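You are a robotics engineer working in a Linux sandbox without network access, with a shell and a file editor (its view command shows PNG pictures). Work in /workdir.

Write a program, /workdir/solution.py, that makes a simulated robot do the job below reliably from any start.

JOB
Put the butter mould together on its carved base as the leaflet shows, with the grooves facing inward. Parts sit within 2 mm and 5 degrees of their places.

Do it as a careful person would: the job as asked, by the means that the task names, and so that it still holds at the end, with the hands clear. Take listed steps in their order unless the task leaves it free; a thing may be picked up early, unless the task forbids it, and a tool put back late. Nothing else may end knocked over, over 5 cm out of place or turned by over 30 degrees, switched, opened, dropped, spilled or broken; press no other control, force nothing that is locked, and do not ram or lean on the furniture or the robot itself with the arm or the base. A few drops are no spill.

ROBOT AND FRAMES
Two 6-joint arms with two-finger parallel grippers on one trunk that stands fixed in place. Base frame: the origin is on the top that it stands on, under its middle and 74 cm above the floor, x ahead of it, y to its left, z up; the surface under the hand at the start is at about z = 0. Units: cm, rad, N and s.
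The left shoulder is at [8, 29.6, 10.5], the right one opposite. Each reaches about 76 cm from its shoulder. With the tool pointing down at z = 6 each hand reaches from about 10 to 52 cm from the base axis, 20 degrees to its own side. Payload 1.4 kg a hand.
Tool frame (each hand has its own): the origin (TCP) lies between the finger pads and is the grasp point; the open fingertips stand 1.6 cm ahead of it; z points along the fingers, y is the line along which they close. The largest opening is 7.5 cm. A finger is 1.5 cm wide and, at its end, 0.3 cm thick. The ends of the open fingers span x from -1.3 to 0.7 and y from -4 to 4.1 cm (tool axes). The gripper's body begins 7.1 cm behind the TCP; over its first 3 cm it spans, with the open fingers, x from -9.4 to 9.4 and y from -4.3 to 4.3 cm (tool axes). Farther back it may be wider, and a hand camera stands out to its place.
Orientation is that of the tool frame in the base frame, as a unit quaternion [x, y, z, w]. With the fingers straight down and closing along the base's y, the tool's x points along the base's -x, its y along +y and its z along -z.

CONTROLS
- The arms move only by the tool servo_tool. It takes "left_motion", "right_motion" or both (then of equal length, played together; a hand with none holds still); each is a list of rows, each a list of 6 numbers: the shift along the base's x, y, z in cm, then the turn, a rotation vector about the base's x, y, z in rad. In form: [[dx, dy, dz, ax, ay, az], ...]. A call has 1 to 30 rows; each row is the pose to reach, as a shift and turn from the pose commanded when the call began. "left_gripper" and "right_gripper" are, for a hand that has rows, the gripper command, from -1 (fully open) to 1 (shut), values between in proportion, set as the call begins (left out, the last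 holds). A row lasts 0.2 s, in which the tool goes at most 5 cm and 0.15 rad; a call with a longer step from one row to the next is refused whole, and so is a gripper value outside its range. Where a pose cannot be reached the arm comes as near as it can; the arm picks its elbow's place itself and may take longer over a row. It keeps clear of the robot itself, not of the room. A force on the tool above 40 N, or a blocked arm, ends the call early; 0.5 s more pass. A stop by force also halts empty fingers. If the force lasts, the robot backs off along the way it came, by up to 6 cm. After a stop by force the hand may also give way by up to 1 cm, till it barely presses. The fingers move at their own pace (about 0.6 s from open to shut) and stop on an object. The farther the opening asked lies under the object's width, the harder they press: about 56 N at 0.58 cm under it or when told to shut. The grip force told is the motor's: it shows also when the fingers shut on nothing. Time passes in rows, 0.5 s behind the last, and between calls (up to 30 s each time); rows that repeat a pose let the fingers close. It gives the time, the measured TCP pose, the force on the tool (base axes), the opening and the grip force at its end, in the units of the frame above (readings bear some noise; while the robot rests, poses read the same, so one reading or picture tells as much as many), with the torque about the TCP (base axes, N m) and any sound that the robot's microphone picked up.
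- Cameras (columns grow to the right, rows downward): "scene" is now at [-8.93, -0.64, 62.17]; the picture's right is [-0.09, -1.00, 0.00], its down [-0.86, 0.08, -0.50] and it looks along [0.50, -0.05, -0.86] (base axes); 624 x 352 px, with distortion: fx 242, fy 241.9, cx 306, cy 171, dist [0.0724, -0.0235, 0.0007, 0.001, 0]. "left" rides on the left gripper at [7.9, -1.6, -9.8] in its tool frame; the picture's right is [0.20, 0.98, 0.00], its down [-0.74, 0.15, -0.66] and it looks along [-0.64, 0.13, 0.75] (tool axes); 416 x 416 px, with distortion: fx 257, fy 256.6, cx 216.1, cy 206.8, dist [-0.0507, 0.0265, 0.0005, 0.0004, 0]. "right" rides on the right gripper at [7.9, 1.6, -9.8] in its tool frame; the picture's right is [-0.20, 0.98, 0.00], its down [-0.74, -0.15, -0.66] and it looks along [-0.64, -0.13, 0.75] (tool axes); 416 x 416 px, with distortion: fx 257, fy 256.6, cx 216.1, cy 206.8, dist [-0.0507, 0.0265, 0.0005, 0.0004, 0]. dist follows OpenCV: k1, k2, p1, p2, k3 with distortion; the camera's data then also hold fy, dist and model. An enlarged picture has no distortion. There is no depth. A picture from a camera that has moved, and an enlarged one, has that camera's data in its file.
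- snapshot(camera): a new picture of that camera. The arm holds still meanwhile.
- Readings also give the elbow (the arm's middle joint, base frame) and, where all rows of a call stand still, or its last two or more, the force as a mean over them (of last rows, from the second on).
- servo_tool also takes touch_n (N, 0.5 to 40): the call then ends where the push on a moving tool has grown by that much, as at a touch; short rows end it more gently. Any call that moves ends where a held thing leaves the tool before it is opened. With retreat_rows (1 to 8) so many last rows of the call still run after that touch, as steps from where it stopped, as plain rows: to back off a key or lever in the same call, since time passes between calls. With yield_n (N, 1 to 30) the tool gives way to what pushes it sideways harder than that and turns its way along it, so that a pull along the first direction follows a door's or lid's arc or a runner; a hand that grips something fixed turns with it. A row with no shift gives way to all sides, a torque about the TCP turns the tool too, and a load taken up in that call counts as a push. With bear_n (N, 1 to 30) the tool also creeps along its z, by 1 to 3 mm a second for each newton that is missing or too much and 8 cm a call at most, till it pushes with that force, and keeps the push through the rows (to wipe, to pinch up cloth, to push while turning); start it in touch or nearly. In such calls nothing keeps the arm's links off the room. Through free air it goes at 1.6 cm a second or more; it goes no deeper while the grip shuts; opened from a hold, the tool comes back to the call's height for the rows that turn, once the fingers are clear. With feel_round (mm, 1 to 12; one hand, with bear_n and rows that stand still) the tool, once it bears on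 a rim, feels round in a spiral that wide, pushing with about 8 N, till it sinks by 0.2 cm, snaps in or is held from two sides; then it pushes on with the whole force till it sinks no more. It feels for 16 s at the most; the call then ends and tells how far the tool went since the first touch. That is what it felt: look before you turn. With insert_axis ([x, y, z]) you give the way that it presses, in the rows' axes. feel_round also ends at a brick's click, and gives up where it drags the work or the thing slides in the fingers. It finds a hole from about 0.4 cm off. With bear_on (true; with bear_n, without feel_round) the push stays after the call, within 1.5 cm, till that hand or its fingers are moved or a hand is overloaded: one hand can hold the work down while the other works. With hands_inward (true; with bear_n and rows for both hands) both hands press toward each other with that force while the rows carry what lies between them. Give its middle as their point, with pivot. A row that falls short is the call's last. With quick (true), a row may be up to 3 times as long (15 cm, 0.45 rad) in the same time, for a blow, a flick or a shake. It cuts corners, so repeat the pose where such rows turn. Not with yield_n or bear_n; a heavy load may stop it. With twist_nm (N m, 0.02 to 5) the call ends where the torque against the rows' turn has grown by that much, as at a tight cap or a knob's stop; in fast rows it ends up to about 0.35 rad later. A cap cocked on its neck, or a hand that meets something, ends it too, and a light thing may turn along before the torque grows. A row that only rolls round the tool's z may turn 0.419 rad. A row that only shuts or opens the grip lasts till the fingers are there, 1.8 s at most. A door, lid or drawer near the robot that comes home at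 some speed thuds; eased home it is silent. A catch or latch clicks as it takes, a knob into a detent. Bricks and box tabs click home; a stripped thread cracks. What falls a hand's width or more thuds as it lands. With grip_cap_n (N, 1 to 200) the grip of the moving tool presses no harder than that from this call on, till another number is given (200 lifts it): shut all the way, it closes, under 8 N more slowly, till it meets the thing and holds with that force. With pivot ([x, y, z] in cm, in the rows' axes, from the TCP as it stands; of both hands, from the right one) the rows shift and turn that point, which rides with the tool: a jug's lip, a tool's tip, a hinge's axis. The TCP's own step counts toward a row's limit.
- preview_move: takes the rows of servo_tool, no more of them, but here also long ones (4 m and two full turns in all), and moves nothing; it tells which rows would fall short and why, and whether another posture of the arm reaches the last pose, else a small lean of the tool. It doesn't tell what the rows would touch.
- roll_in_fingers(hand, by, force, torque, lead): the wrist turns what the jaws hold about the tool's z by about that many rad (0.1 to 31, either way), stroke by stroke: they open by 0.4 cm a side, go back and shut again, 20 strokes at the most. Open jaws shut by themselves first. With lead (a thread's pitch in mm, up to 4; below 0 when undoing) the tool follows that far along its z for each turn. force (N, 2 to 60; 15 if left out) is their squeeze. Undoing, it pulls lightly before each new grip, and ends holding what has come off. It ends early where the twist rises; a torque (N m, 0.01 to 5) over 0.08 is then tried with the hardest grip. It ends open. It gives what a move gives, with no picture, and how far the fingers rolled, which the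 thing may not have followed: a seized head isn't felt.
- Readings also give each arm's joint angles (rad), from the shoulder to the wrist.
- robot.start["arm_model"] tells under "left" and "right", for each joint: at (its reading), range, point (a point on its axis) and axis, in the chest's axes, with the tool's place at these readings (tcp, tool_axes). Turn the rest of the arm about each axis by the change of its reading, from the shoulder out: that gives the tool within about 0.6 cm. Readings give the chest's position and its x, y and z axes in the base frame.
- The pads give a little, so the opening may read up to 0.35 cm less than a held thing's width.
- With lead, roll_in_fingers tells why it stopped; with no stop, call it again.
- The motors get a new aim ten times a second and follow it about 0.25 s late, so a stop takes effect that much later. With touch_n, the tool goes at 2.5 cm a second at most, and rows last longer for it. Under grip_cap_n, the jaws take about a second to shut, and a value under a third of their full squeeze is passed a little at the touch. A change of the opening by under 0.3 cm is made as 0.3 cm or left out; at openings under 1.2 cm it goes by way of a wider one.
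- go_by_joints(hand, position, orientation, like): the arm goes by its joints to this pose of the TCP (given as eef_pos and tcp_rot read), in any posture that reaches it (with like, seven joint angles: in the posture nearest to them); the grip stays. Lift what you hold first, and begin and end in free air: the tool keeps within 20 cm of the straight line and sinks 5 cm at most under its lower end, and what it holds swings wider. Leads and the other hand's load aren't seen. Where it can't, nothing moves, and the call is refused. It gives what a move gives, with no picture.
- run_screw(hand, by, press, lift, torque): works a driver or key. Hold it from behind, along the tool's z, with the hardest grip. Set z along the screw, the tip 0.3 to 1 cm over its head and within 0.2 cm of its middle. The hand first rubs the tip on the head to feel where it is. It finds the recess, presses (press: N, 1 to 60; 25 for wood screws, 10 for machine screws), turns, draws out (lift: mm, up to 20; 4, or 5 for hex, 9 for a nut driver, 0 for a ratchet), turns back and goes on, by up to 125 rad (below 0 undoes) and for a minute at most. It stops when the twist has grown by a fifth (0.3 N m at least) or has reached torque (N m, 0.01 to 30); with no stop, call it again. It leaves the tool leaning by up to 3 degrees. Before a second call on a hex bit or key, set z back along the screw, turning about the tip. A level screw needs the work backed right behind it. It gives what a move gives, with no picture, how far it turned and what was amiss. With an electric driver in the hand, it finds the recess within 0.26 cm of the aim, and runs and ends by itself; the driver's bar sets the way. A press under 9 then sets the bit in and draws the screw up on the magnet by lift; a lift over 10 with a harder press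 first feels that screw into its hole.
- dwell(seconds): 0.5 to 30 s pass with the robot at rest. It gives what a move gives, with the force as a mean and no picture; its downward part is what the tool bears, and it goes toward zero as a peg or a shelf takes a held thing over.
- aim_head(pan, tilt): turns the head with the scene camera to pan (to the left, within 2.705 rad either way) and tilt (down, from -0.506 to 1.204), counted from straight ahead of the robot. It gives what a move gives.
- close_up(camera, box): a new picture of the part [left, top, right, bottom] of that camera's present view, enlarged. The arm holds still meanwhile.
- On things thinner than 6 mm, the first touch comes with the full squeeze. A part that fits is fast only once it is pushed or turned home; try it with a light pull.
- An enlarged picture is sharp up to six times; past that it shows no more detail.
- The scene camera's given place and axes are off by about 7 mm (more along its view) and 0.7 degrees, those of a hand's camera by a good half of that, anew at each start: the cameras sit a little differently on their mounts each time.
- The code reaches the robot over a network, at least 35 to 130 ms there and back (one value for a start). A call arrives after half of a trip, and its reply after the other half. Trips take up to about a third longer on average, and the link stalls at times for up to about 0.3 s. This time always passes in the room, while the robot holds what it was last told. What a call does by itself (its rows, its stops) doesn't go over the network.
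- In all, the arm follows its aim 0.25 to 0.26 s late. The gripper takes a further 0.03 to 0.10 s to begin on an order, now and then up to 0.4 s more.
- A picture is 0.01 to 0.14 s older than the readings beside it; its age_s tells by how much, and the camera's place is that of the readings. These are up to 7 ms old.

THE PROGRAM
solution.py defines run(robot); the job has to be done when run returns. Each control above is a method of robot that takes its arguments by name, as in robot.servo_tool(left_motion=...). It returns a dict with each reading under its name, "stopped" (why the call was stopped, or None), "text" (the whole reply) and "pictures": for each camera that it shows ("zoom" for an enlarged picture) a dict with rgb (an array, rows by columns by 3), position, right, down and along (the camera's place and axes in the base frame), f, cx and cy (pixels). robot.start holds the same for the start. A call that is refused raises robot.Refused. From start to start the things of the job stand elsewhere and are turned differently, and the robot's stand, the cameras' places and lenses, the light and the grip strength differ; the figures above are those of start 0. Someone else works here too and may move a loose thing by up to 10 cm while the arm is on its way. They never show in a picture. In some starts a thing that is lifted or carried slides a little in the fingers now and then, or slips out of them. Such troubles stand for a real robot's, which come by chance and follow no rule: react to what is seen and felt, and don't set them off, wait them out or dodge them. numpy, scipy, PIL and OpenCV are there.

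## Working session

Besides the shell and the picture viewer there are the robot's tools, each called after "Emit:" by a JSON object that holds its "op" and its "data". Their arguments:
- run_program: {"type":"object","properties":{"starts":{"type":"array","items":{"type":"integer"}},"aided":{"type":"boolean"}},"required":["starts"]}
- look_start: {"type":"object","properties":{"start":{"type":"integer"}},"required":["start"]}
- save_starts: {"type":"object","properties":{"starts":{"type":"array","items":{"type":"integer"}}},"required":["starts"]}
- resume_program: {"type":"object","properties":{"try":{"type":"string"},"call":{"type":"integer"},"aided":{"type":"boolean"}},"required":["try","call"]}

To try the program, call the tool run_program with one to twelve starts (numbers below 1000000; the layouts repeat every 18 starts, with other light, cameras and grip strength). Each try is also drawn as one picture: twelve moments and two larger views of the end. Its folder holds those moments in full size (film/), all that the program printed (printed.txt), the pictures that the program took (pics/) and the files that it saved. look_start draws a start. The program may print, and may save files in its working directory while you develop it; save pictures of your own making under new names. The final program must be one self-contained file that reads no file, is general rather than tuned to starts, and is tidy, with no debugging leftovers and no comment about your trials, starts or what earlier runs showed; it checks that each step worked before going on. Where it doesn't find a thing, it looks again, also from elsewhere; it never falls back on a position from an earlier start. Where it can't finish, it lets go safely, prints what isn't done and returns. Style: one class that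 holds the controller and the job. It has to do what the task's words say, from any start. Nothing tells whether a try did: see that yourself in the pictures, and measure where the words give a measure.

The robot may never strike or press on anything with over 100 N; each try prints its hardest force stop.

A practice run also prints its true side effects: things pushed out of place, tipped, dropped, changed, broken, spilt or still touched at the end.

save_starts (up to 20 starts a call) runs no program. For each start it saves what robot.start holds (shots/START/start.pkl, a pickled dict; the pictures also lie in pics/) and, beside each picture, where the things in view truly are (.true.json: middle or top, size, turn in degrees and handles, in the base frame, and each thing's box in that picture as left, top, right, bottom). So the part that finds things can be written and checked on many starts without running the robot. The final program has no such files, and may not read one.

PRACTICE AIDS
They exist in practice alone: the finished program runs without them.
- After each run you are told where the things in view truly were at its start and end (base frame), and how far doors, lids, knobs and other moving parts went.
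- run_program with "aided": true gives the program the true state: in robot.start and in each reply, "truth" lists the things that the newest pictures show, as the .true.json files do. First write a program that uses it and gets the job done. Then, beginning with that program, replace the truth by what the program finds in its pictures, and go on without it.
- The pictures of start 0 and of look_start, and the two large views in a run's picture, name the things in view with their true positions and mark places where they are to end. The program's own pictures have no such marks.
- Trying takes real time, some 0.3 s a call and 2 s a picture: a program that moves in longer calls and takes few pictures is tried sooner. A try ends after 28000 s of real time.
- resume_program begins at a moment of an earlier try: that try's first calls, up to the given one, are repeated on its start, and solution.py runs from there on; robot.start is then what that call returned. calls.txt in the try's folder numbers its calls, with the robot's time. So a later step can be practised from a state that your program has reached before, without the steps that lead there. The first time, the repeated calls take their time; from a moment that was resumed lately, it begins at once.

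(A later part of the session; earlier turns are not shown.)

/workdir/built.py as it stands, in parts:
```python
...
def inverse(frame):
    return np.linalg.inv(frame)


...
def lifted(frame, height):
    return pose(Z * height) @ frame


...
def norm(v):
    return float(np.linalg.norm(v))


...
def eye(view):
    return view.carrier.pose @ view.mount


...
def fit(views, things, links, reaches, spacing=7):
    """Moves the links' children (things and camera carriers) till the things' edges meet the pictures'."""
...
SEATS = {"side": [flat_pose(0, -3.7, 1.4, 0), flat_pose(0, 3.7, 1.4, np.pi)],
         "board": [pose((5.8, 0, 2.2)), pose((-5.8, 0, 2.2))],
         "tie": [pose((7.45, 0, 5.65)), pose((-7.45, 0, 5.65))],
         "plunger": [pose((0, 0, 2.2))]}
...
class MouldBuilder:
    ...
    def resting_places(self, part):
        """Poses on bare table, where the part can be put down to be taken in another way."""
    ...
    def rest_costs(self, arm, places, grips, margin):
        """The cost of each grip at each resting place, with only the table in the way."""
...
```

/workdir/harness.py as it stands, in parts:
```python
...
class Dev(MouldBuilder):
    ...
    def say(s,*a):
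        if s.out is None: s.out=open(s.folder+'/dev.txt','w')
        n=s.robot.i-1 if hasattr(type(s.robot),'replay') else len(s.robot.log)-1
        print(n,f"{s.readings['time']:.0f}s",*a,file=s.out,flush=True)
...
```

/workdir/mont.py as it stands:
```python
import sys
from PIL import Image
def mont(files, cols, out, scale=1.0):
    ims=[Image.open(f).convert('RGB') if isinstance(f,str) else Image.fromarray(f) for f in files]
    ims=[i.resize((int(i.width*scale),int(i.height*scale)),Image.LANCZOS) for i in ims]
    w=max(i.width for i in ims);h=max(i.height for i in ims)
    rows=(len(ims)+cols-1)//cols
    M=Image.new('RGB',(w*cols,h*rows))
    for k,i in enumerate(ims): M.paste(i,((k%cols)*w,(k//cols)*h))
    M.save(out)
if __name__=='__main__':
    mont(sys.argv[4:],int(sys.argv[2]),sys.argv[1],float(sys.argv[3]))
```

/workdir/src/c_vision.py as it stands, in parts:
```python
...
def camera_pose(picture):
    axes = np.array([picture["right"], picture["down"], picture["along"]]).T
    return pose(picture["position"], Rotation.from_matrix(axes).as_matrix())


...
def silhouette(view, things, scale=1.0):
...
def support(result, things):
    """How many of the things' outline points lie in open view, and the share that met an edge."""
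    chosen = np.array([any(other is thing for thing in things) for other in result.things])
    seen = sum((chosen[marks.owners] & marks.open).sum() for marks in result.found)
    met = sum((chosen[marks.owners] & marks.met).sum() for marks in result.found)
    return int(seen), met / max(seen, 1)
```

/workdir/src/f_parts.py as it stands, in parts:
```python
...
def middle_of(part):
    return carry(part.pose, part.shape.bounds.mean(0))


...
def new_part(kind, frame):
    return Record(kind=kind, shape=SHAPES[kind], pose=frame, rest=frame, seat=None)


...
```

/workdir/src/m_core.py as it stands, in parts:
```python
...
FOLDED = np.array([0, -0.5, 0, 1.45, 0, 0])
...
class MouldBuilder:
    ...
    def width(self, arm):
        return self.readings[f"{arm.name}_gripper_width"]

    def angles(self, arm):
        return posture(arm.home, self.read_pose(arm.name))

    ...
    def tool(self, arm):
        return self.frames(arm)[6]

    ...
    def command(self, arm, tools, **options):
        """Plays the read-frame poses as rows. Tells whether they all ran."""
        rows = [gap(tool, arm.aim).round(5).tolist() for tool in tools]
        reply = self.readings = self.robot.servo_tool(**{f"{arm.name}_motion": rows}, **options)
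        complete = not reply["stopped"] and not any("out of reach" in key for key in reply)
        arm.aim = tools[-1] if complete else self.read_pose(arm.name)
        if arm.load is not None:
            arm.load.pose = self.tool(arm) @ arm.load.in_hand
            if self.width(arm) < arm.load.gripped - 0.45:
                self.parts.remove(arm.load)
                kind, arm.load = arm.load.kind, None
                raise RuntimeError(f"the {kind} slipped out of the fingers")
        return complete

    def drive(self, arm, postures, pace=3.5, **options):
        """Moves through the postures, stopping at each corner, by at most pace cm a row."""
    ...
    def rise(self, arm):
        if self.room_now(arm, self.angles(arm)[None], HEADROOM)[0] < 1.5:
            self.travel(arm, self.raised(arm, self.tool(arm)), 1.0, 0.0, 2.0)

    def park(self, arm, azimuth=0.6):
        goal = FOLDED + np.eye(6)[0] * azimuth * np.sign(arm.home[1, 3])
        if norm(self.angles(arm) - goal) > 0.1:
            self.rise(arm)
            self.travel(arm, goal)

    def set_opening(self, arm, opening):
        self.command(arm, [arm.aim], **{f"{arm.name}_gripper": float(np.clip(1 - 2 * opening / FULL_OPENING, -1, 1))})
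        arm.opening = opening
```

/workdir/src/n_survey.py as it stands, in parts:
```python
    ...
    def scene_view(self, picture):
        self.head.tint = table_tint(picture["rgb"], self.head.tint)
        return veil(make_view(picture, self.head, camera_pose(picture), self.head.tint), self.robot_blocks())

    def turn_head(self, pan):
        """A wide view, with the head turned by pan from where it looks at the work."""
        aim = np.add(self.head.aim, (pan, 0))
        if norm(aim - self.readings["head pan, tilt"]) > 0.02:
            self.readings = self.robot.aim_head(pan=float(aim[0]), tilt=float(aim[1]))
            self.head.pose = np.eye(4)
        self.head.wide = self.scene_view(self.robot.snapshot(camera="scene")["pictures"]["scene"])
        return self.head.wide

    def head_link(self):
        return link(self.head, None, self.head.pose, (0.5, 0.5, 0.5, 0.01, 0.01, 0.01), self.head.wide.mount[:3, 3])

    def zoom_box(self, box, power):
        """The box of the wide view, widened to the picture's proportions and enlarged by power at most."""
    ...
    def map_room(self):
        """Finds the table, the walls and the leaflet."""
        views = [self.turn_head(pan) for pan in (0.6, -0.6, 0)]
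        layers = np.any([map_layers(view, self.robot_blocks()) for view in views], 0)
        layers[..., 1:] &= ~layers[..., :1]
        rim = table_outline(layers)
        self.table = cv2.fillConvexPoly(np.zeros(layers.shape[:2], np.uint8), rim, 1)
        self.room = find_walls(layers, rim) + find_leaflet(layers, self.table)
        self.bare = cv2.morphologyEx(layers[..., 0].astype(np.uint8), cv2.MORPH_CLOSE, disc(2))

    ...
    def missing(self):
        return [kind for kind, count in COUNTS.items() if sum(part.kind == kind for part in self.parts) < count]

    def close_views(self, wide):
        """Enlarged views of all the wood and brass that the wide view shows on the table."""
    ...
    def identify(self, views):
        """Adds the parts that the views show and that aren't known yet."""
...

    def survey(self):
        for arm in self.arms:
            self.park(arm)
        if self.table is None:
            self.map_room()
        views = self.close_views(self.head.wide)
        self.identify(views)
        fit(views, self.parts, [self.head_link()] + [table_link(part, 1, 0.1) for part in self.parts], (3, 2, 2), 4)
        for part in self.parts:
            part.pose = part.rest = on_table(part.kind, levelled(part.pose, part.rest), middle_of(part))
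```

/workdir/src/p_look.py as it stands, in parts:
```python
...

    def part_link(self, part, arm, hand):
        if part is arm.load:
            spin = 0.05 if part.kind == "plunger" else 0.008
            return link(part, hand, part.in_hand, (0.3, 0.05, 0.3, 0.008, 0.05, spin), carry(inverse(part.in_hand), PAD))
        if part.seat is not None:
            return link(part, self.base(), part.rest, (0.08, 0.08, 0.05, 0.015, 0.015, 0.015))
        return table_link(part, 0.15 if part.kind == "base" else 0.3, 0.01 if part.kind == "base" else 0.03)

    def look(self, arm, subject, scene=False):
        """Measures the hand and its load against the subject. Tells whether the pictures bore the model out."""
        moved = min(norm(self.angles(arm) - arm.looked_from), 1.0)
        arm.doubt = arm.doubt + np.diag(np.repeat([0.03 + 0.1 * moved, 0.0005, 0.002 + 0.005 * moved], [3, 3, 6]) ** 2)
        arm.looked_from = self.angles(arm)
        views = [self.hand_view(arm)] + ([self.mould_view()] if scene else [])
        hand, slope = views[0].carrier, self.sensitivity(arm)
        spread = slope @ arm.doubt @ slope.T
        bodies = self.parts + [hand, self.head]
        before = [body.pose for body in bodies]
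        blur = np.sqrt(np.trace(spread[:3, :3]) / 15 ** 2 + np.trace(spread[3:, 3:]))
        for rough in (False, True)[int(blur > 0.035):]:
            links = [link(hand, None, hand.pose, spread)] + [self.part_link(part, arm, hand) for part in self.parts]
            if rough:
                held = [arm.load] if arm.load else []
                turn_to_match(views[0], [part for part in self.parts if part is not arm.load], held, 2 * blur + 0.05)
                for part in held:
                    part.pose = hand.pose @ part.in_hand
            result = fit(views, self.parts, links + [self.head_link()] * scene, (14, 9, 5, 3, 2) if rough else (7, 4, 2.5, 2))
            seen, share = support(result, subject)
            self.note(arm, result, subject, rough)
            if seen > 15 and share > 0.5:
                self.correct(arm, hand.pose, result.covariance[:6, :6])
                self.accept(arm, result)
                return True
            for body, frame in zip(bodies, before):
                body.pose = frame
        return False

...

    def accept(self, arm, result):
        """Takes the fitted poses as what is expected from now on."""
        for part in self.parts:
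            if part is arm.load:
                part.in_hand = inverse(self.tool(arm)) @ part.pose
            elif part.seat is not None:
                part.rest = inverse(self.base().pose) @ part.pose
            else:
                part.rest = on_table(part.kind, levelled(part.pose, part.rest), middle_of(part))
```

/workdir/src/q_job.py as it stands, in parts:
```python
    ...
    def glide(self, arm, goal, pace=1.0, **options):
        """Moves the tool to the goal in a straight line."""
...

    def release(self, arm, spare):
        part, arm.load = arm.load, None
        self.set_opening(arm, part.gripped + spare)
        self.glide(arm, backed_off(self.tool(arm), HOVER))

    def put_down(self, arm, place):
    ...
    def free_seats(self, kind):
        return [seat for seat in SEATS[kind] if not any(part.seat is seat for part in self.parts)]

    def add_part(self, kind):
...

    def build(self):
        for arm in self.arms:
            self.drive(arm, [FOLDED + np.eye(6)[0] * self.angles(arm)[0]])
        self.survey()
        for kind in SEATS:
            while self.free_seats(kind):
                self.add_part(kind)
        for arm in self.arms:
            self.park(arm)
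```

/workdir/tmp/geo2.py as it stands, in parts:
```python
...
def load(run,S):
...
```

```bash
cd /workdir && cat runs/010_start10/dev.txt | grep -v '^  File\|^    '; ls runs/010_start10
```

```text
14 14s plan side at [14.82  2.45] n=1 right cost 0.0 slant 0 twist 0 pad [0. 0. 5.] -> seat [ 0.  -3.7  1.4]
14 14s plan side at [14.82  2.45] n=1 right cost 0.0 slant 0 twist 0 pad [0. 0. 5.] -> seat [0.  3.7 1.4]
14 14s plan side at [ 12.47 -10.03] n=1 right cost 6.0 slant 0 twist 40 pad [0. 0. 5.] -> seat [ 0.  -3.7  1.4]
14 14s plan side at [ 12.47 -10.03] n=1 right cost 0.0 slant 0 twist 0 pad [0. 0. 5.] -> seat [0.  3.7 1.4]
14 14s plan side at [ 12.47 -10.03] n=1 right cost 0.0 slant 0 twist 0 pad [0. 0. 5.] -> seat [0.  3.7 1.4]
17 34s   look1 r rough=1 hand[4.7 8.1 0.0 | 0.12 -1.98 3.25] st=1.6 side:68,1.00 base:60,0.58 side:76,0.84
17 34s plan side at [ 12.49 -10.  ] n=1 right cost 0.0 slant 0 twist 0 pad [0. 0. 5.] -> seat [0.  3.7 1.4]
20 37s   look2 r rough=0 hand[-0.7 0.1 -0.0 | 0.11 -0.11 0.16] st=0.6 side:59,0.98 side:105,0.87
23 44s at grip [0.2 -0.2 -0.1 | 0.01 0.04 -0.07] F [0.8, 1.3, -0.2] w 3.43
26 46s   look3 r rough=0 hand[0.3 -0.2 0.1 | -0.02 -0.08 -0.12] st=0.5 side:42,0.98 side:86,0.77 load[-1.0 -0.4 -1.1 | -0.55 0.32 -0.17]
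26 46s plan side at [12.57 -9.97] n=1 right cost 0.0 slant 1 twist 0 pad [ 0.09 -0.04  4.89] -> seat [0.  3.7 1.4]
29 51s   look4 r rough=1 hand[-0.2 -2.2 0.6 | 0.11 -0.06 0.09] st=0.5 tie:30,1.00 board:28,0.96 side:33,0.97 tie:19,1.00 plunger:32,1.00 board:20,1.00 base:152,0.91 side:80,0.90 load[-0.0 0.1 -0.5 | -0.15 -0.07 -0.04]
32 53s   look5 r rough=0 hand[-0.2 -1.4 -1.3 | 0.09 -0.19 -0.23] st=1.5 tie:33,1.00 board:30,0.90 side:31,0.97 tie:63,0.97 plunger:15,1.00 board:41,0.95 base:404,0.88 side:171,0.89 load[0.1 -0.0 0.3 | 0.06 0.42 0.09]
33 57s hover [-0.8 1.3 -1.8 | 0.23 0.17 -0.10] F [-1.4, -1.3, -0.8] w 1.34
35 57s   look6 r rough=0 hand[0.2 0.8 -0.1 | 0.01 -0.01 0.14] st=0.9 tie:31,0.97 board:29,0.86 side:30,0.97 tie:62,0.95 plunger:13,1.00 board:42,0.98 base:389,0.86 side:178,0.92 load[0.0 0.0 -0.4 | 0.10 -0.05 0.03]
35 57s hover seen [0.5 1.6 -1.5 | 0.07 0.24 0.06] F [-1.4, -1.3, -0.8] w 1.34
36 63s entered [0.4 -0.2 0.5 | 0.08 -0.16 0.22] F [4.0, 0.8, 1.0] w 1.34
37 64s down [0.6 -0.7 1.3 | 0.07 -0.16 0.22] F [0.6, 0.3, 1.1] w 1.34
39 64s   look7 r rough=0 hand[-0.5 -0.1 0.3 | -0.12 0.12 -0.08] st=1.2 tie:31,0.97 board:27,0.89 side:30,0.97 tie:64,0.94 plunger:12,1.00 board:47,0.98 base:391,0.87 side:124,0.85 load[0.8 -0.0 0.1 | -0.07 -0.50 -0.10]
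39 64s down seen [-0.3 0.0 1.6 | 0.24 -0.47 0.08] F [0.6, 0.3, 1.1] w 1.34
43 67s   look8 r rough=0 hand[0.6 0.2 -0.2 | -0.03 -0.12 0.08] st=0.8 tie:33,0.94 board:32,0.94 side:35,0.94 tie:53,0.96 plunger:20,1.00 board:45,0.98 base:386,0.87 side:150,0.91
43 67s seated: side[-0.3 0.1 0.6 | 0.11 -0.17 0.07]
43 67s plan side at [14.88  2.44] n=1 right cost 0.0 slant 0 twist 0 pad [0. 0. 5.] -> seat [ 0.  -3.7  1.4]
46 72s   look9 r rough=1 hand[1.8 -1.3 0.4 | -0.04 0.23 -0.12] st=0.9 side:84,0.81 plunger:55,0.85 base:28,0.68
46 72s plan side at [14.86  2.32] n=1 right cost 0.0 slant 0 twist 0 pad [0. 0. 5.] -> seat [ 0.  -3.7  1.4]
49 76s   look10 r rough=0 hand[0.3 -0.2 0.0 | 0.06 0.09 0.03] st=0.5 side:107,0.95 plunger:56,0.86 base:20,0.55
52 82s at grip [-0.6 -1.0 -0.9 | -0.20 0.13 0.16] F [-1.0, 0.4, 0.6] w 3.36
55 85s   look11 r rough=0 hand[-0.1 0.0 0.0 | 0.00 -0.01 -0.09] st=0.3 side:95,0.93 plunger:46,0.91 base:16,0.81 load[-0.9 -0.5 -0.6 | 0.46 -0.55 -0.20]
55 85s plan side at [14.76  1.9 ] n=1 right cost 0.0 slant 1 twist 0 pad [-0.09  0.05  4.94] -> seat [ 0.  -3.7  1.4]
56 87s Traceback (most recent call last):
RuntimeError: the side slipped out of the fingers

calls.txt
dev.txt
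film
film.png
log.pkl
look001.jpg
look002.jpg
look003.jpg
look004.jpg
look005.jpg
look006.jpg
look007.jpg
look008.jpg
look009.jpg
look010.jpg
look011.jpg
pics
printed.txt
solution.py
```

View /workdir/runs/010_start10/film.png

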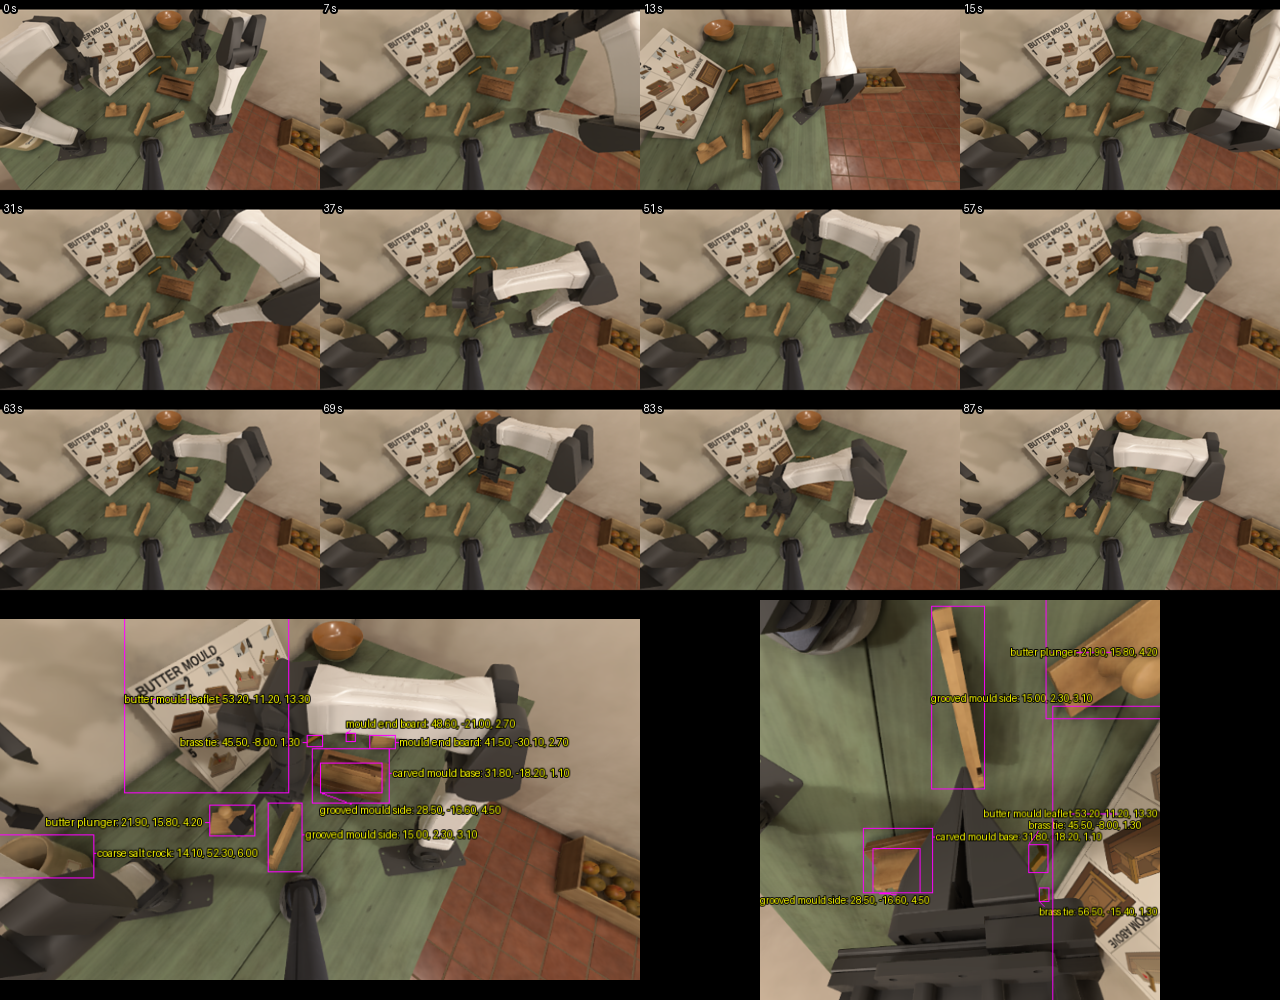

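```bash
cd /workdir && python3 - <<'E'
import pickle
log=pickle.load(open('runs/010_start10/log.pkl','rb'))
for i in (24,25,53,54,56):
    print(i,log[i][0],{k:(v if 'motion' not in k else (len(v),v[0],v[-1])) for k,v in log[i][1].items()})
    print('\n'.join(l for l in log[i][2]['text'].split('\n') if not l.startswith(('left','chest','head'))))
print([ (e[0],e[2].get('time')) for e in log[12:18]])
E
cd runs/010_start10; python3 ../../mont.py ../../tmp/a.png 2 0.55 look001.jpg look002.jpg look003.jpg look004.jpg
```

```text
24 servo_tool {'right_motion': (1, [0.0, 0.0, 0.0, 0.0, 0.0, 0.0], [0.0, 0.0, 0.0, 0.0, 0.0, 0.0]), 'right_gripper': 1.0}
time: 44.7
right_eef_pos: [12.01, -10.74, 5.83]
right_tcp_rot: [0.773, -0.634, -0.014, 0.013]
right_force: [-0.1, 0.4, 0.2]
right_mean force: [-0.07, -0.65, -0.39]
right_moment: [0.0, 0.01, -0.01]
right_gripper_width: 1.34
right_finger_force: 54.0
right_joint angles: [1.332, -0.07, 0.0, 2.161, 1.061, 1.536, -0.436]
right_elbow: [6.01, -29.9, 36.8]
right joints allow a turn about the tool's z of: [2.618, -1.571]
25 servo_tool {'right_motion': (4, [0.02773, -0.01413, 0.49345, 0.00018, 0.00066, -0.00116], [0.0393, -0.00859, 1.99097, 0.00019, 0.00067, -0.00116])}
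time: 46.2
right_eef_pos: [12.05, -10.71, 7.47]
right_tcp_rot: [0.773, -0.634, -0.013, 0.014]
right_force: [-0.2, -0.2, -1.9]
right_moment: [0.01, -0.01, -0.04]
right_gripper_width: 1.34
right_finger_force: 53.9
right_joint angles: [1.33, -0.08, 0.0, 2.105, 1.133, 1.536, -0.436]
right_elbow: [6.01, -30.09, 36.82]
right joints allow a turn about the tool's z of: [2.618, -1.571]
53 servo_tool {'right_motion': (1, [0.0, 0.0, 0.0, 0.0, 0.0, 0.0], [0.0, 0.0, 0.0, 0.0, 0.0, 0.0]), 'right_gripper': 1.0}
time: 83.6
right_eef_pos: [14.59, 1.9, 5.92]
right_tcp_rot: [0.271, 0.962, -0.007, -0.017]
right_force: [-0.4, -0.9, -1.2]
right_mean force: [-0.71, -1.67, -0.42]
right_moment: [0.03, 0.01, 0.0]
right_gripper_width: 1.34
right_finger_force: 53.8
right_joint angles: [1.161, 0.234, 0.0, 1.833, 1.094, 1.539, 1.71]
right_elbow: [9.22, -22.6, 36.19]
right joints allow a turn about the tool's z of: [0.175, -4.014]
54 servo_tool {'right_motion': (4, [-0.05325, -0.05481, 0.42084, -0.00146, 0.00182, 0.00286], [-0.03965, -0.05475, 1.92126, -0.00145, 0.00182, 0.00286])}
time: 85.0
right_eef_pos: [14.5, 1.72, 7.34]
right_tcp_rot: [0.271, 0.962, -0.014, -0.018]
right_force: [0.1, -1.0, -2.3]
right_moment: [0.05, 0.01, -0.01]
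right_gripper_width: 1.34
right_finger_force: 54.4
right_joint angles: [1.161, 0.227, 0.0, 1.784, 1.164, 1.539, 1.709]
right_elbow: [9.18, -22.71, 36.21]
right joints allow a turn about the tool's z of: [0.175, -4.014]
56 servo_tool {'right_motion': (7, [0.04729, 0.09717, 0.71728, 0.00539, -0.00132, -8e-05], [-0.01938, -0.19082, 9.91829, 0.07392, -0.01864, -0.00061])}
time: 87.3
right_eef_pos: [14.58, 1.71, 17.52]
right_tcp_rot: [0.271, 0.962, 0.029, -0.017]
right_force: [-1.1, -0.6, -2.0]
right_moment: [0.07, -0.05, -0.01]
right_gripper_width: 0.0
right_finger_force: 41.6
right_joint angles: [1.152, 0.145, 0.0, 1.48, 1.464, 1.529, 1.702]
right_elbow: [8.41, -24.68, 36.6]
right joints allow a turn about the tool's z of: [0.349, -4.014]
stopped in row 7 (right hand): the held thing left the tool; the commanded pose is now the measured one
[('close_up', None), ('close_up', None), ('close_up', None), ('servo_tool', 31.1), ('servo_tool', 33.7), ('snapshot', None)]
```

View /workdir/runs/010_start10/look006.jpg

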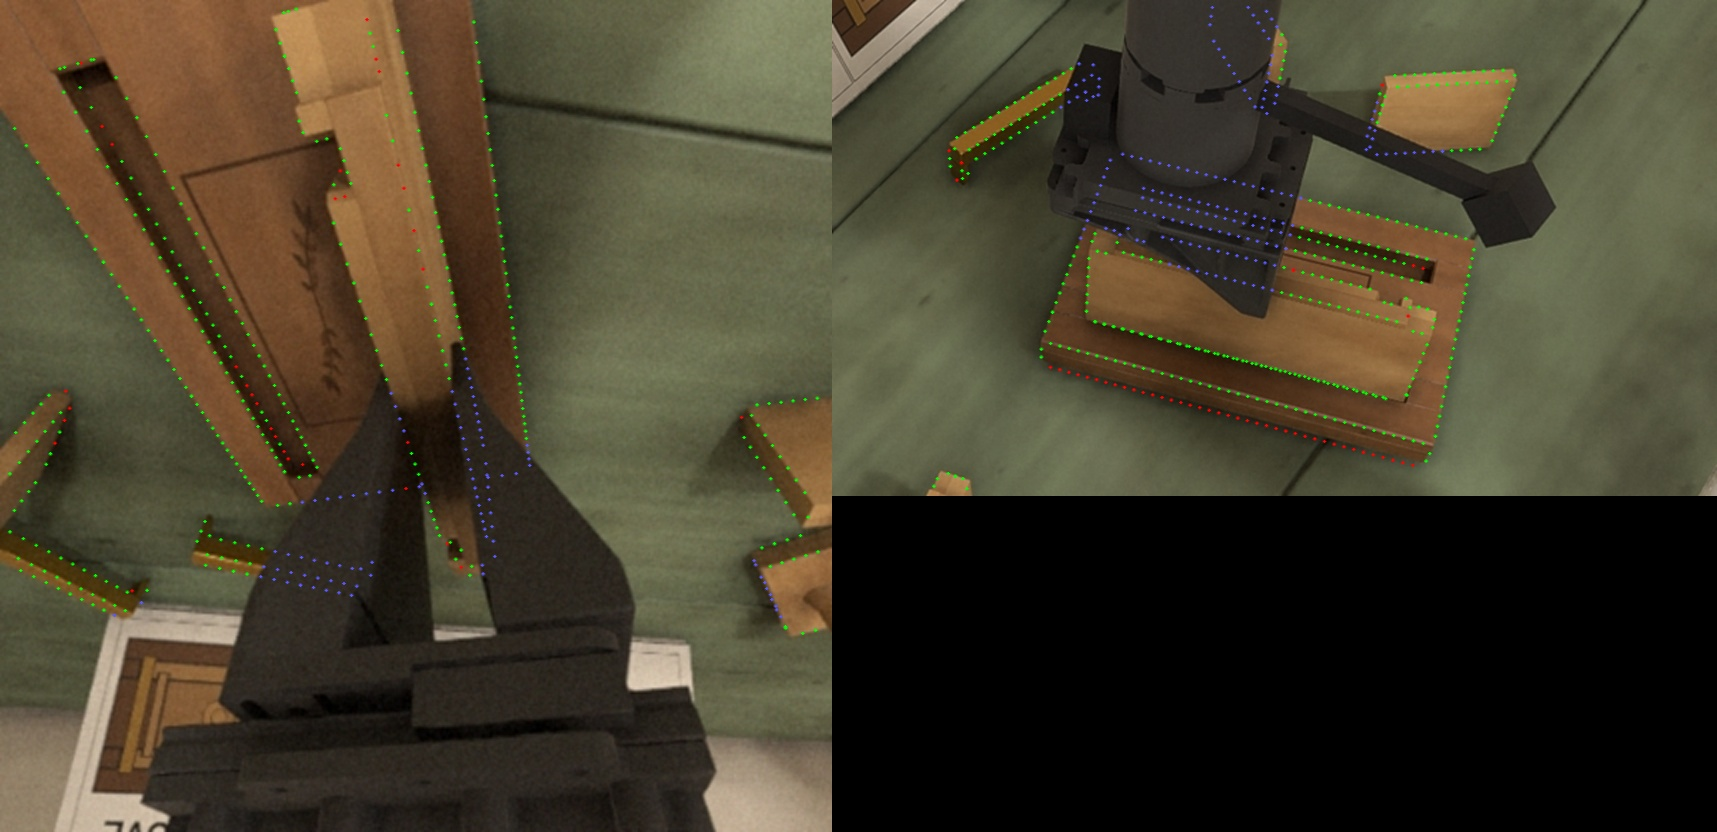

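```bash
cd /workdir && python3 - <<'E'
p='/workdir/src/n_survey.py'; s=open(p).read()
a=s.index("    def turn_head"); b=s.index("    def head_link")
s=s[:a]+'''    def turn_head(self, pan):
        """A wide view, with the head turned by pan from where it looks at the work."""
        aim = np.add(self.head.aim, (pan, 0))
        if norm(aim - self.readings["head pan, tilt"]) > 0.02:
            self.readings = self.robot.aim_head(pan=float(aim[0]), tilt=float(aim[1]))
        picture = self.robot.snapshot(camera="scene")["pictures"]["scene"]
        if self.head.wide is not None:
            motion = camera_pose(picture) @ inverse(self.head.wide.mount)
            self.head.pose = motion @ self.head.pose @ inverse(motion)
        self.head.wide = self.scene_view(picture)
        return self.head.wide

'''+s[b:]
a=s.index("    def survey")
s=s[:a]+'''    def refit(self, views, reaches):
        result = fit(views, self.parts, [self.head_link()] + [self.part_link(part) for part in self.parts], reaches, 4)
        self.accept()
        return result

    def forget_moved(self, wide, views):
        """Forgets the parts that the pictures don't show in their places."""
        table = np.hypot(wide.red, wide.yellow) < 0.11
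        result = self.refit(views, (6, 4, 3, 2))
        for part in list(self.parts):
            seen, share = support(result, [part])
            inside = silhouette(wide, [part]) > 0
            if seen > 12 and share < 0.55 or (table & inside).sum() > 0.6 * inside.sum():
                self.forget(part)

    def forget(self, part):
        self.parts = [other for other in self.parts if other is not part and (part.kind != "base" or other.seat is None)]

    def survey(self):
        """Clears the view and finds all the parts."""
        for arm in self.arms:
            self.park(arm)
        if self.table is None:
            self.map_room()
        for pan in (0, 0.5, -0.5):
            wide = self.turn_head(pan)
            views = self.close_views(wide)
            if self.parts:
                self.forget_moved(wide, views)
            self.identify(views)
            if self.parts:
                self.refit(views, (3, 2, 2))
            if not self.missing():
                break
        else:
            raise RuntimeError("cannot find: " + ", ".join(self.missing()))
        if pan:
            self.turn_head(0)
'''
s=s.replace("views = [self.turn_head(pan) for pan in (0.6, -0.6, 0)]","views = [self.turn_head(pan) for pan in (0.6, -0.6, 0)]")
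open(p,'w').write(s)

p='/workdir/src/p_look.py'; s=open(p).read()
s=s.replace("def part_link(self, part, arm, hand):\n        if part is arm.load:","def part_link(self, part, hand=None):\n        if part.in_hand is not None:")
s=s.replace("self.part_link(part, arm, hand)","self.part_link(part, hand)")
s=s.replace("self.accept(arm, result)","self.accept(hand)").replace("def accept(self, arm, result):","def accept(self, hand=None):")
s=s.replace("            if part is arm.load:\n                part.in_hand = inverse(self.tool(arm)) @ part.pose","            if part.in_hand is not None:\n                part.in_hand = inverse(hand.pose) @ part.pose")
open(p,'w').write(s)
p='/workdir/src/f_parts.py'; s=open(p).read()
s=s.replace("rest=frame, seat=None)","rest=frame, seat=None, in_hand=None)")
open(p,'w').write(s)
p='/workdir/src/m_core.py'; s=open(p).read()
s=s.replace("self.parts.remove(arm.load)","self.forget(arm.load)")
open(p,'w').write(s)
p='/workdir/src/q_job.py'; s=open(p).read()
s=s.replace("part, arm.load = arm.load, None\n","part, arm.load = arm.load, None\n        part.in_hand = None\n")
a=s.index("    def build")
s=s[:a]+'''    def recover(self):
        """Empties the hands."""
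        for arm in self.arms:
            if arm.load is not None:
                part = arm.load
                self.glide(arm, lifted(self.tool(arm), 2))
                self.rise(arm)
                grip = Record(tools=inverse(part.in_hand)[None], costs=np.zeros(1))
                places = self.resting_places(part)
                self.put_down(arm, places[self.rest_costs(arm, places, grip, 0.07).argmin()])
            elif arm.opening < 1:
                self.set_opening(arm, self.width(arm) + 1.5)

    def build(self):
        for arm in self.arms:
            self.drive(arm, [FOLDED + np.eye(6)[0] * self.angles(arm)[0]])
        for _ in range(6):
            try:
                self.recover()
                self.survey()
                for kind in SEATS:
                    while self.free_seats(kind):
                        self.add_part(kind)
                break
            except RuntimeError as trouble:
                self.report(trouble)
        for arm in self.arms:
            self.park(arm)

    def report(self, trouble):
        print(trouble)
'''
open(p,'w').write(s)
p='/workdir/harness.py'; s=open(p).read()
s=s.replace("    def release(s","""    def report(s,t):
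        s.say('TROUBLE',t); print(len(s.robot.log)-1,t)
    def survey(s):
        try: super().survey()
        finally: s.say('survey:',' '.join(f"{p.kind}({middle_of(p)[0]:.1f},{middle_of(p)[1]:.1f},{middle_of(p)[2]:.1f})"+('S' if p.seat is not None else '') for p in s.parts))
    def release(s""")
open(p,'w').write(s)
E
python3 build.py && python3 -c "import harness"
```

```text
(no output)
```

Emit:
{"op": "run_program", "data": {"starts": [10,9,2,12]}}

```text
start 10: the program ran to its end; ended at 118 s after 79 calls; force stops 0; side effects: none; picture: runs/011_start10/film.png
truly, at the start (base frame, cm): carved mould base middle [31.8, -18.2, 1.1], turned -116.0 degrees; grooved mould side middle [12.1, -10.0, 3.1], turned -76.0 degrees; mould end board middle [48.6, -21.0, 2.7], turned -77.0 degrees; brass tie middle [45.5, -8.0, 1.3], turned -149.0 degrees; grooved mould side middle [14.6, 2.4, 3.1], turned -29.0 degrees; mould end board middle [41.5, -30.1, 2.7], turned -4.0 degrees; brass tie middle [56.5, -15.4, 1.3], turned 174.0 degrees; butter plunger middle [21.9, 15.8, 4.2], turned 86.0 degrees; butter mould leaflet middle [53.2, 11.2, 13.3], turned -46.0 degrees; coarse salt crock middle [14.1, 52.3, 6.0], turned -30.0 degrees
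truly, at the end (base frame, cm): carved mould base middle [31.8, -18.2, 1.1], turned -116.0 degrees; grooved mould side middle [28.5, -16.6, 4.5], turned -116.0 degrees; mould end board middle [48.6, -21.0, 2.7], turned -77.0 degrees; brass tie middle [45.5, -8.0, 1.3], turned -149.0 degrees; grooved mould side middle [35.1, -19.9, 4.5], turned 64.0 degrees; mould end board middle [41.5, -30.1, 2.7], turned -4.0 degrees; brass tie middle [56.5, -15.4, 1.3], turned 174.0 degrees; butter plunger middle [21.9, 15.8, 4.2], turned 86.0 degrees; coarse salt crock middle [14.1, 52.3, 6.0], turned -30.0 degrees; butter mould leaflet middle [53.2, 11.2, 13.3], turned -46.0 degrees
^^^^^^^^^^^^^^^^^^^^^^^^^^^^^^^^^^^^^^^^^^
  File "/workdir/harness.py", line 14, in f
    x=getattr(s.r,n)(**kw); s.log.append((n,kw,x)); return x
           ~~~~~~~~~~~~^^
Refused: row 1 steps farther than a row can; nothing moved

calls 79 real 164 cpu 21 seated 2

start 9: the program ran to its end; ended at 32 s after 17 calls; force stops 0; side effects: none; picture: runs/011_start9/film.png
truly, at the start (base frame, cm): carved mould base middle [36.8, -3.8, 1.1], turned 146.0 degrees; grooved mould side middle [10.4, 2.0, 3.1], turned -51.0 degrees; mould end board middle [32.3, -30.7, 2.7], turned -30.0 degrees; brass tie middle [56.2, -33.2, 1.3], turned 77.0 degrees; grooved mould side middle [13.3, 5.8, 3.1], turned -45.0 degrees; mould end board middle [40.6, -33.6, 2.7], turned -5.0 degrees; brass tie middle [24.0, -10.2, 1.3], turned -172.0 degrees; butter plunger middle [21.6, 11.3, 4.2], turned -127.0 degrees; butter mould leaflet middle [49.9, 14.5, 13.3], turned -46.0 degrees; coarse salt crock middle [14.1, 52.3, 6.0], turned -30.0 degrees
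truly, at the end (base frame, cm): carved mould base middle [36.8, -3.8, 1.1], turned 146.0 degrees; grooved mould side middle [10.4, 2.0, 3.1], turned -51.0 degrees; mould end board middle [32.3, -30.7, 2.7], turned -30.0 degrees; brass tie middle [56.2, -33.2, 1.3], turned 77.0 degrees; grooved mould side middle [13.3, 5.8, 3.1], turned -45.0 degrees; mould end board middle [40.6, -33.6, 2.7], turned -5.0 degrees; brass tie middle [24.0, -10.2, 1.3], turned -172.0 degrees; butter plunger middle [21.6, 11.3, 4.2], turned -127.0 degrees; coarse salt crock middle [14.1, 52.3, 6.0], turned -30.0 degrees; butter mould leaflet middle [49.9, 14.5, 13.3], turned -46.0 degrees
^^^^^^^^^^^^^^^^^^^^^^^^^^^^^^^^^^^^^^^^^^
  File "/workdir/harness.py", line 14, in f
    x=getattr(s.r,n)(**kw); s.log.append((n,kw,x)); return x
           ~~~~~~~~~~~~^^
Refused: row 1 steps farther than a row can; nothing moved

calls 17 real 58 cpu 18 seated 0

start 2: the program ran to its end; ended at 31 s after 18 calls; force stops 0; side effects: none; picture: runs/011_start2/film.png
truly, at the start (base frame, cm): carved mould base middle [34.4, -16.7, 1.1], turned 44.0 degrees; grooved mould side middle [8.8, -10.9, 3.1], turned -6.0 degrees; mould end board middle [37.2, -31.5, 2.7], turned -31.0 degrees; brass tie middle [48.8, -28.9, 1.3], turned 62.0 degrees; grooved mould side middle [17.7, -6.7, 3.1], turned -36.0 degrees; mould end board middle [42.3, -41.9, 2.7], turned -52.0 degrees; brass tie middle [57.0, -41.2, 1.3], turned 164.0 degrees; butter plunger middle [20.7, 15.5, 4.2], turned 58.0 degrees; butter mould leaflet middle [59.2, -4.2, 13.3], turned -46.0 degrees; coarse salt crock middle [14.1, 45.3, 6.0], turned -30.0 degrees
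truly, at the end (base frame, cm): carved mould base middle [34.4, -16.7, 1.1], turned 44.0 degrees; grooved mould side middle [8.8, -10.9, 3.1], turned -6.0 degrees; mould end board middle [37.2, -31.5, 2.7], turned -31.0 degrees; brass tie middle [48.8, -28.9, 1.3], turned 62.0 degrees; grooved mould side middle [17.7, -6.7, 3.1], turned -36.0 degrees; mould end board middle [42.3, -41.9, 2.7], turned -52.0 degrees; brass tie middle [57.0, -41.2, 1.3], turned 164.0 degrees; butter plunger middle [20.7, 15.5, 4.2], turned 58.0 degrees; coarse salt crock middle [14.1, 45.3, 6.0], turned -30.0 degrees
^^^^^^^^^^^^^^^^^^^^^^^^^^^^^^^^^^^^^^^^^^
  File "/workdir/harness.py", line 14, in f
    x=getattr(s.r,n)(**kw); s.log.append((n,kw,x)); return x
           ~~~~~~~~~~~~^^
Refused: row 1 steps farther than a row can; nothing moved

calls 18 real 55 cpu 16 seated 0

start 12: the program ran to its end; ended at 190 s after 137 calls; force stops 0; side effects: none; picture: runs/011_start12/film.png
truly, at the start (base frame, cm): carved mould base middle [43.6, 18.6, 1.1], turned 121.0 degrees; grooved mould side middle [43.6, 40.6, 3.1], turned -118.0 degrees; mould end board middle [35.3, 6.5, 2.7], turned -172.0 degrees; brass tie middle [34.8, -4.4, 1.3], turned 69.0 degrees; grooved mould side middle [59.8, 33.7, 3.1], turned -136.0 degrees; mould end board middle [28.7, 11.5, 2.7], turned -132.0 degrees; brass tie middle [19.4, 14.9, 1.3], turned -33.0 degrees; butter plunger middle [64.1, 24.8, 4.2], turned -177.0 degrees; glazed butter bowl middle [23.5, -43.3, 3.6], turned 135.0 degrees; butter mould leaflet middle [61.5, -3.4, 13.3], turned -136.0 degrees
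truly, at the end (base frame, cm): carved mould base middle [43.6, 18.6, 1.1], turned 121.0 degrees; grooved mould side middle [40.4, 16.7, 4.5], turned -59.0 degrees; mould end board middle [40.6, 23.6, 4.9], turned -59.0 degrees; brass tie middle [34.8, -4.4, 1.3], turned 69.0 degrees; grooved mould side middle [46.8, 20.5, 4.5], turned 121.0 degrees; mould end board middle [46.5, 13.6, 4.9], turned -59.0 degrees; brass tie middle [19.4, 14.9, 1.3], turned -33.0 degrees; butter plunger middle [64.1, 24.8, 4.2], turned -177.0 degrees; glazed butter bowl middle [23.5, -43.3, 3.6], turned 135.0 degrees
^^^^^^^^^^^^^^^^^^^^^^^^^^^^^^^^^^^^^^^^^^
  File "/workdir/harness.py", line 14, in f
    x=getattr(s.r,n)(**kw); s.log.append((n,kw,x)); return x
           ~~~~~~~~~~~~^^
Refused: row 1 steps farther than a row can; nothing moved

calls 137 real 228 cpu 26 seated 4
```

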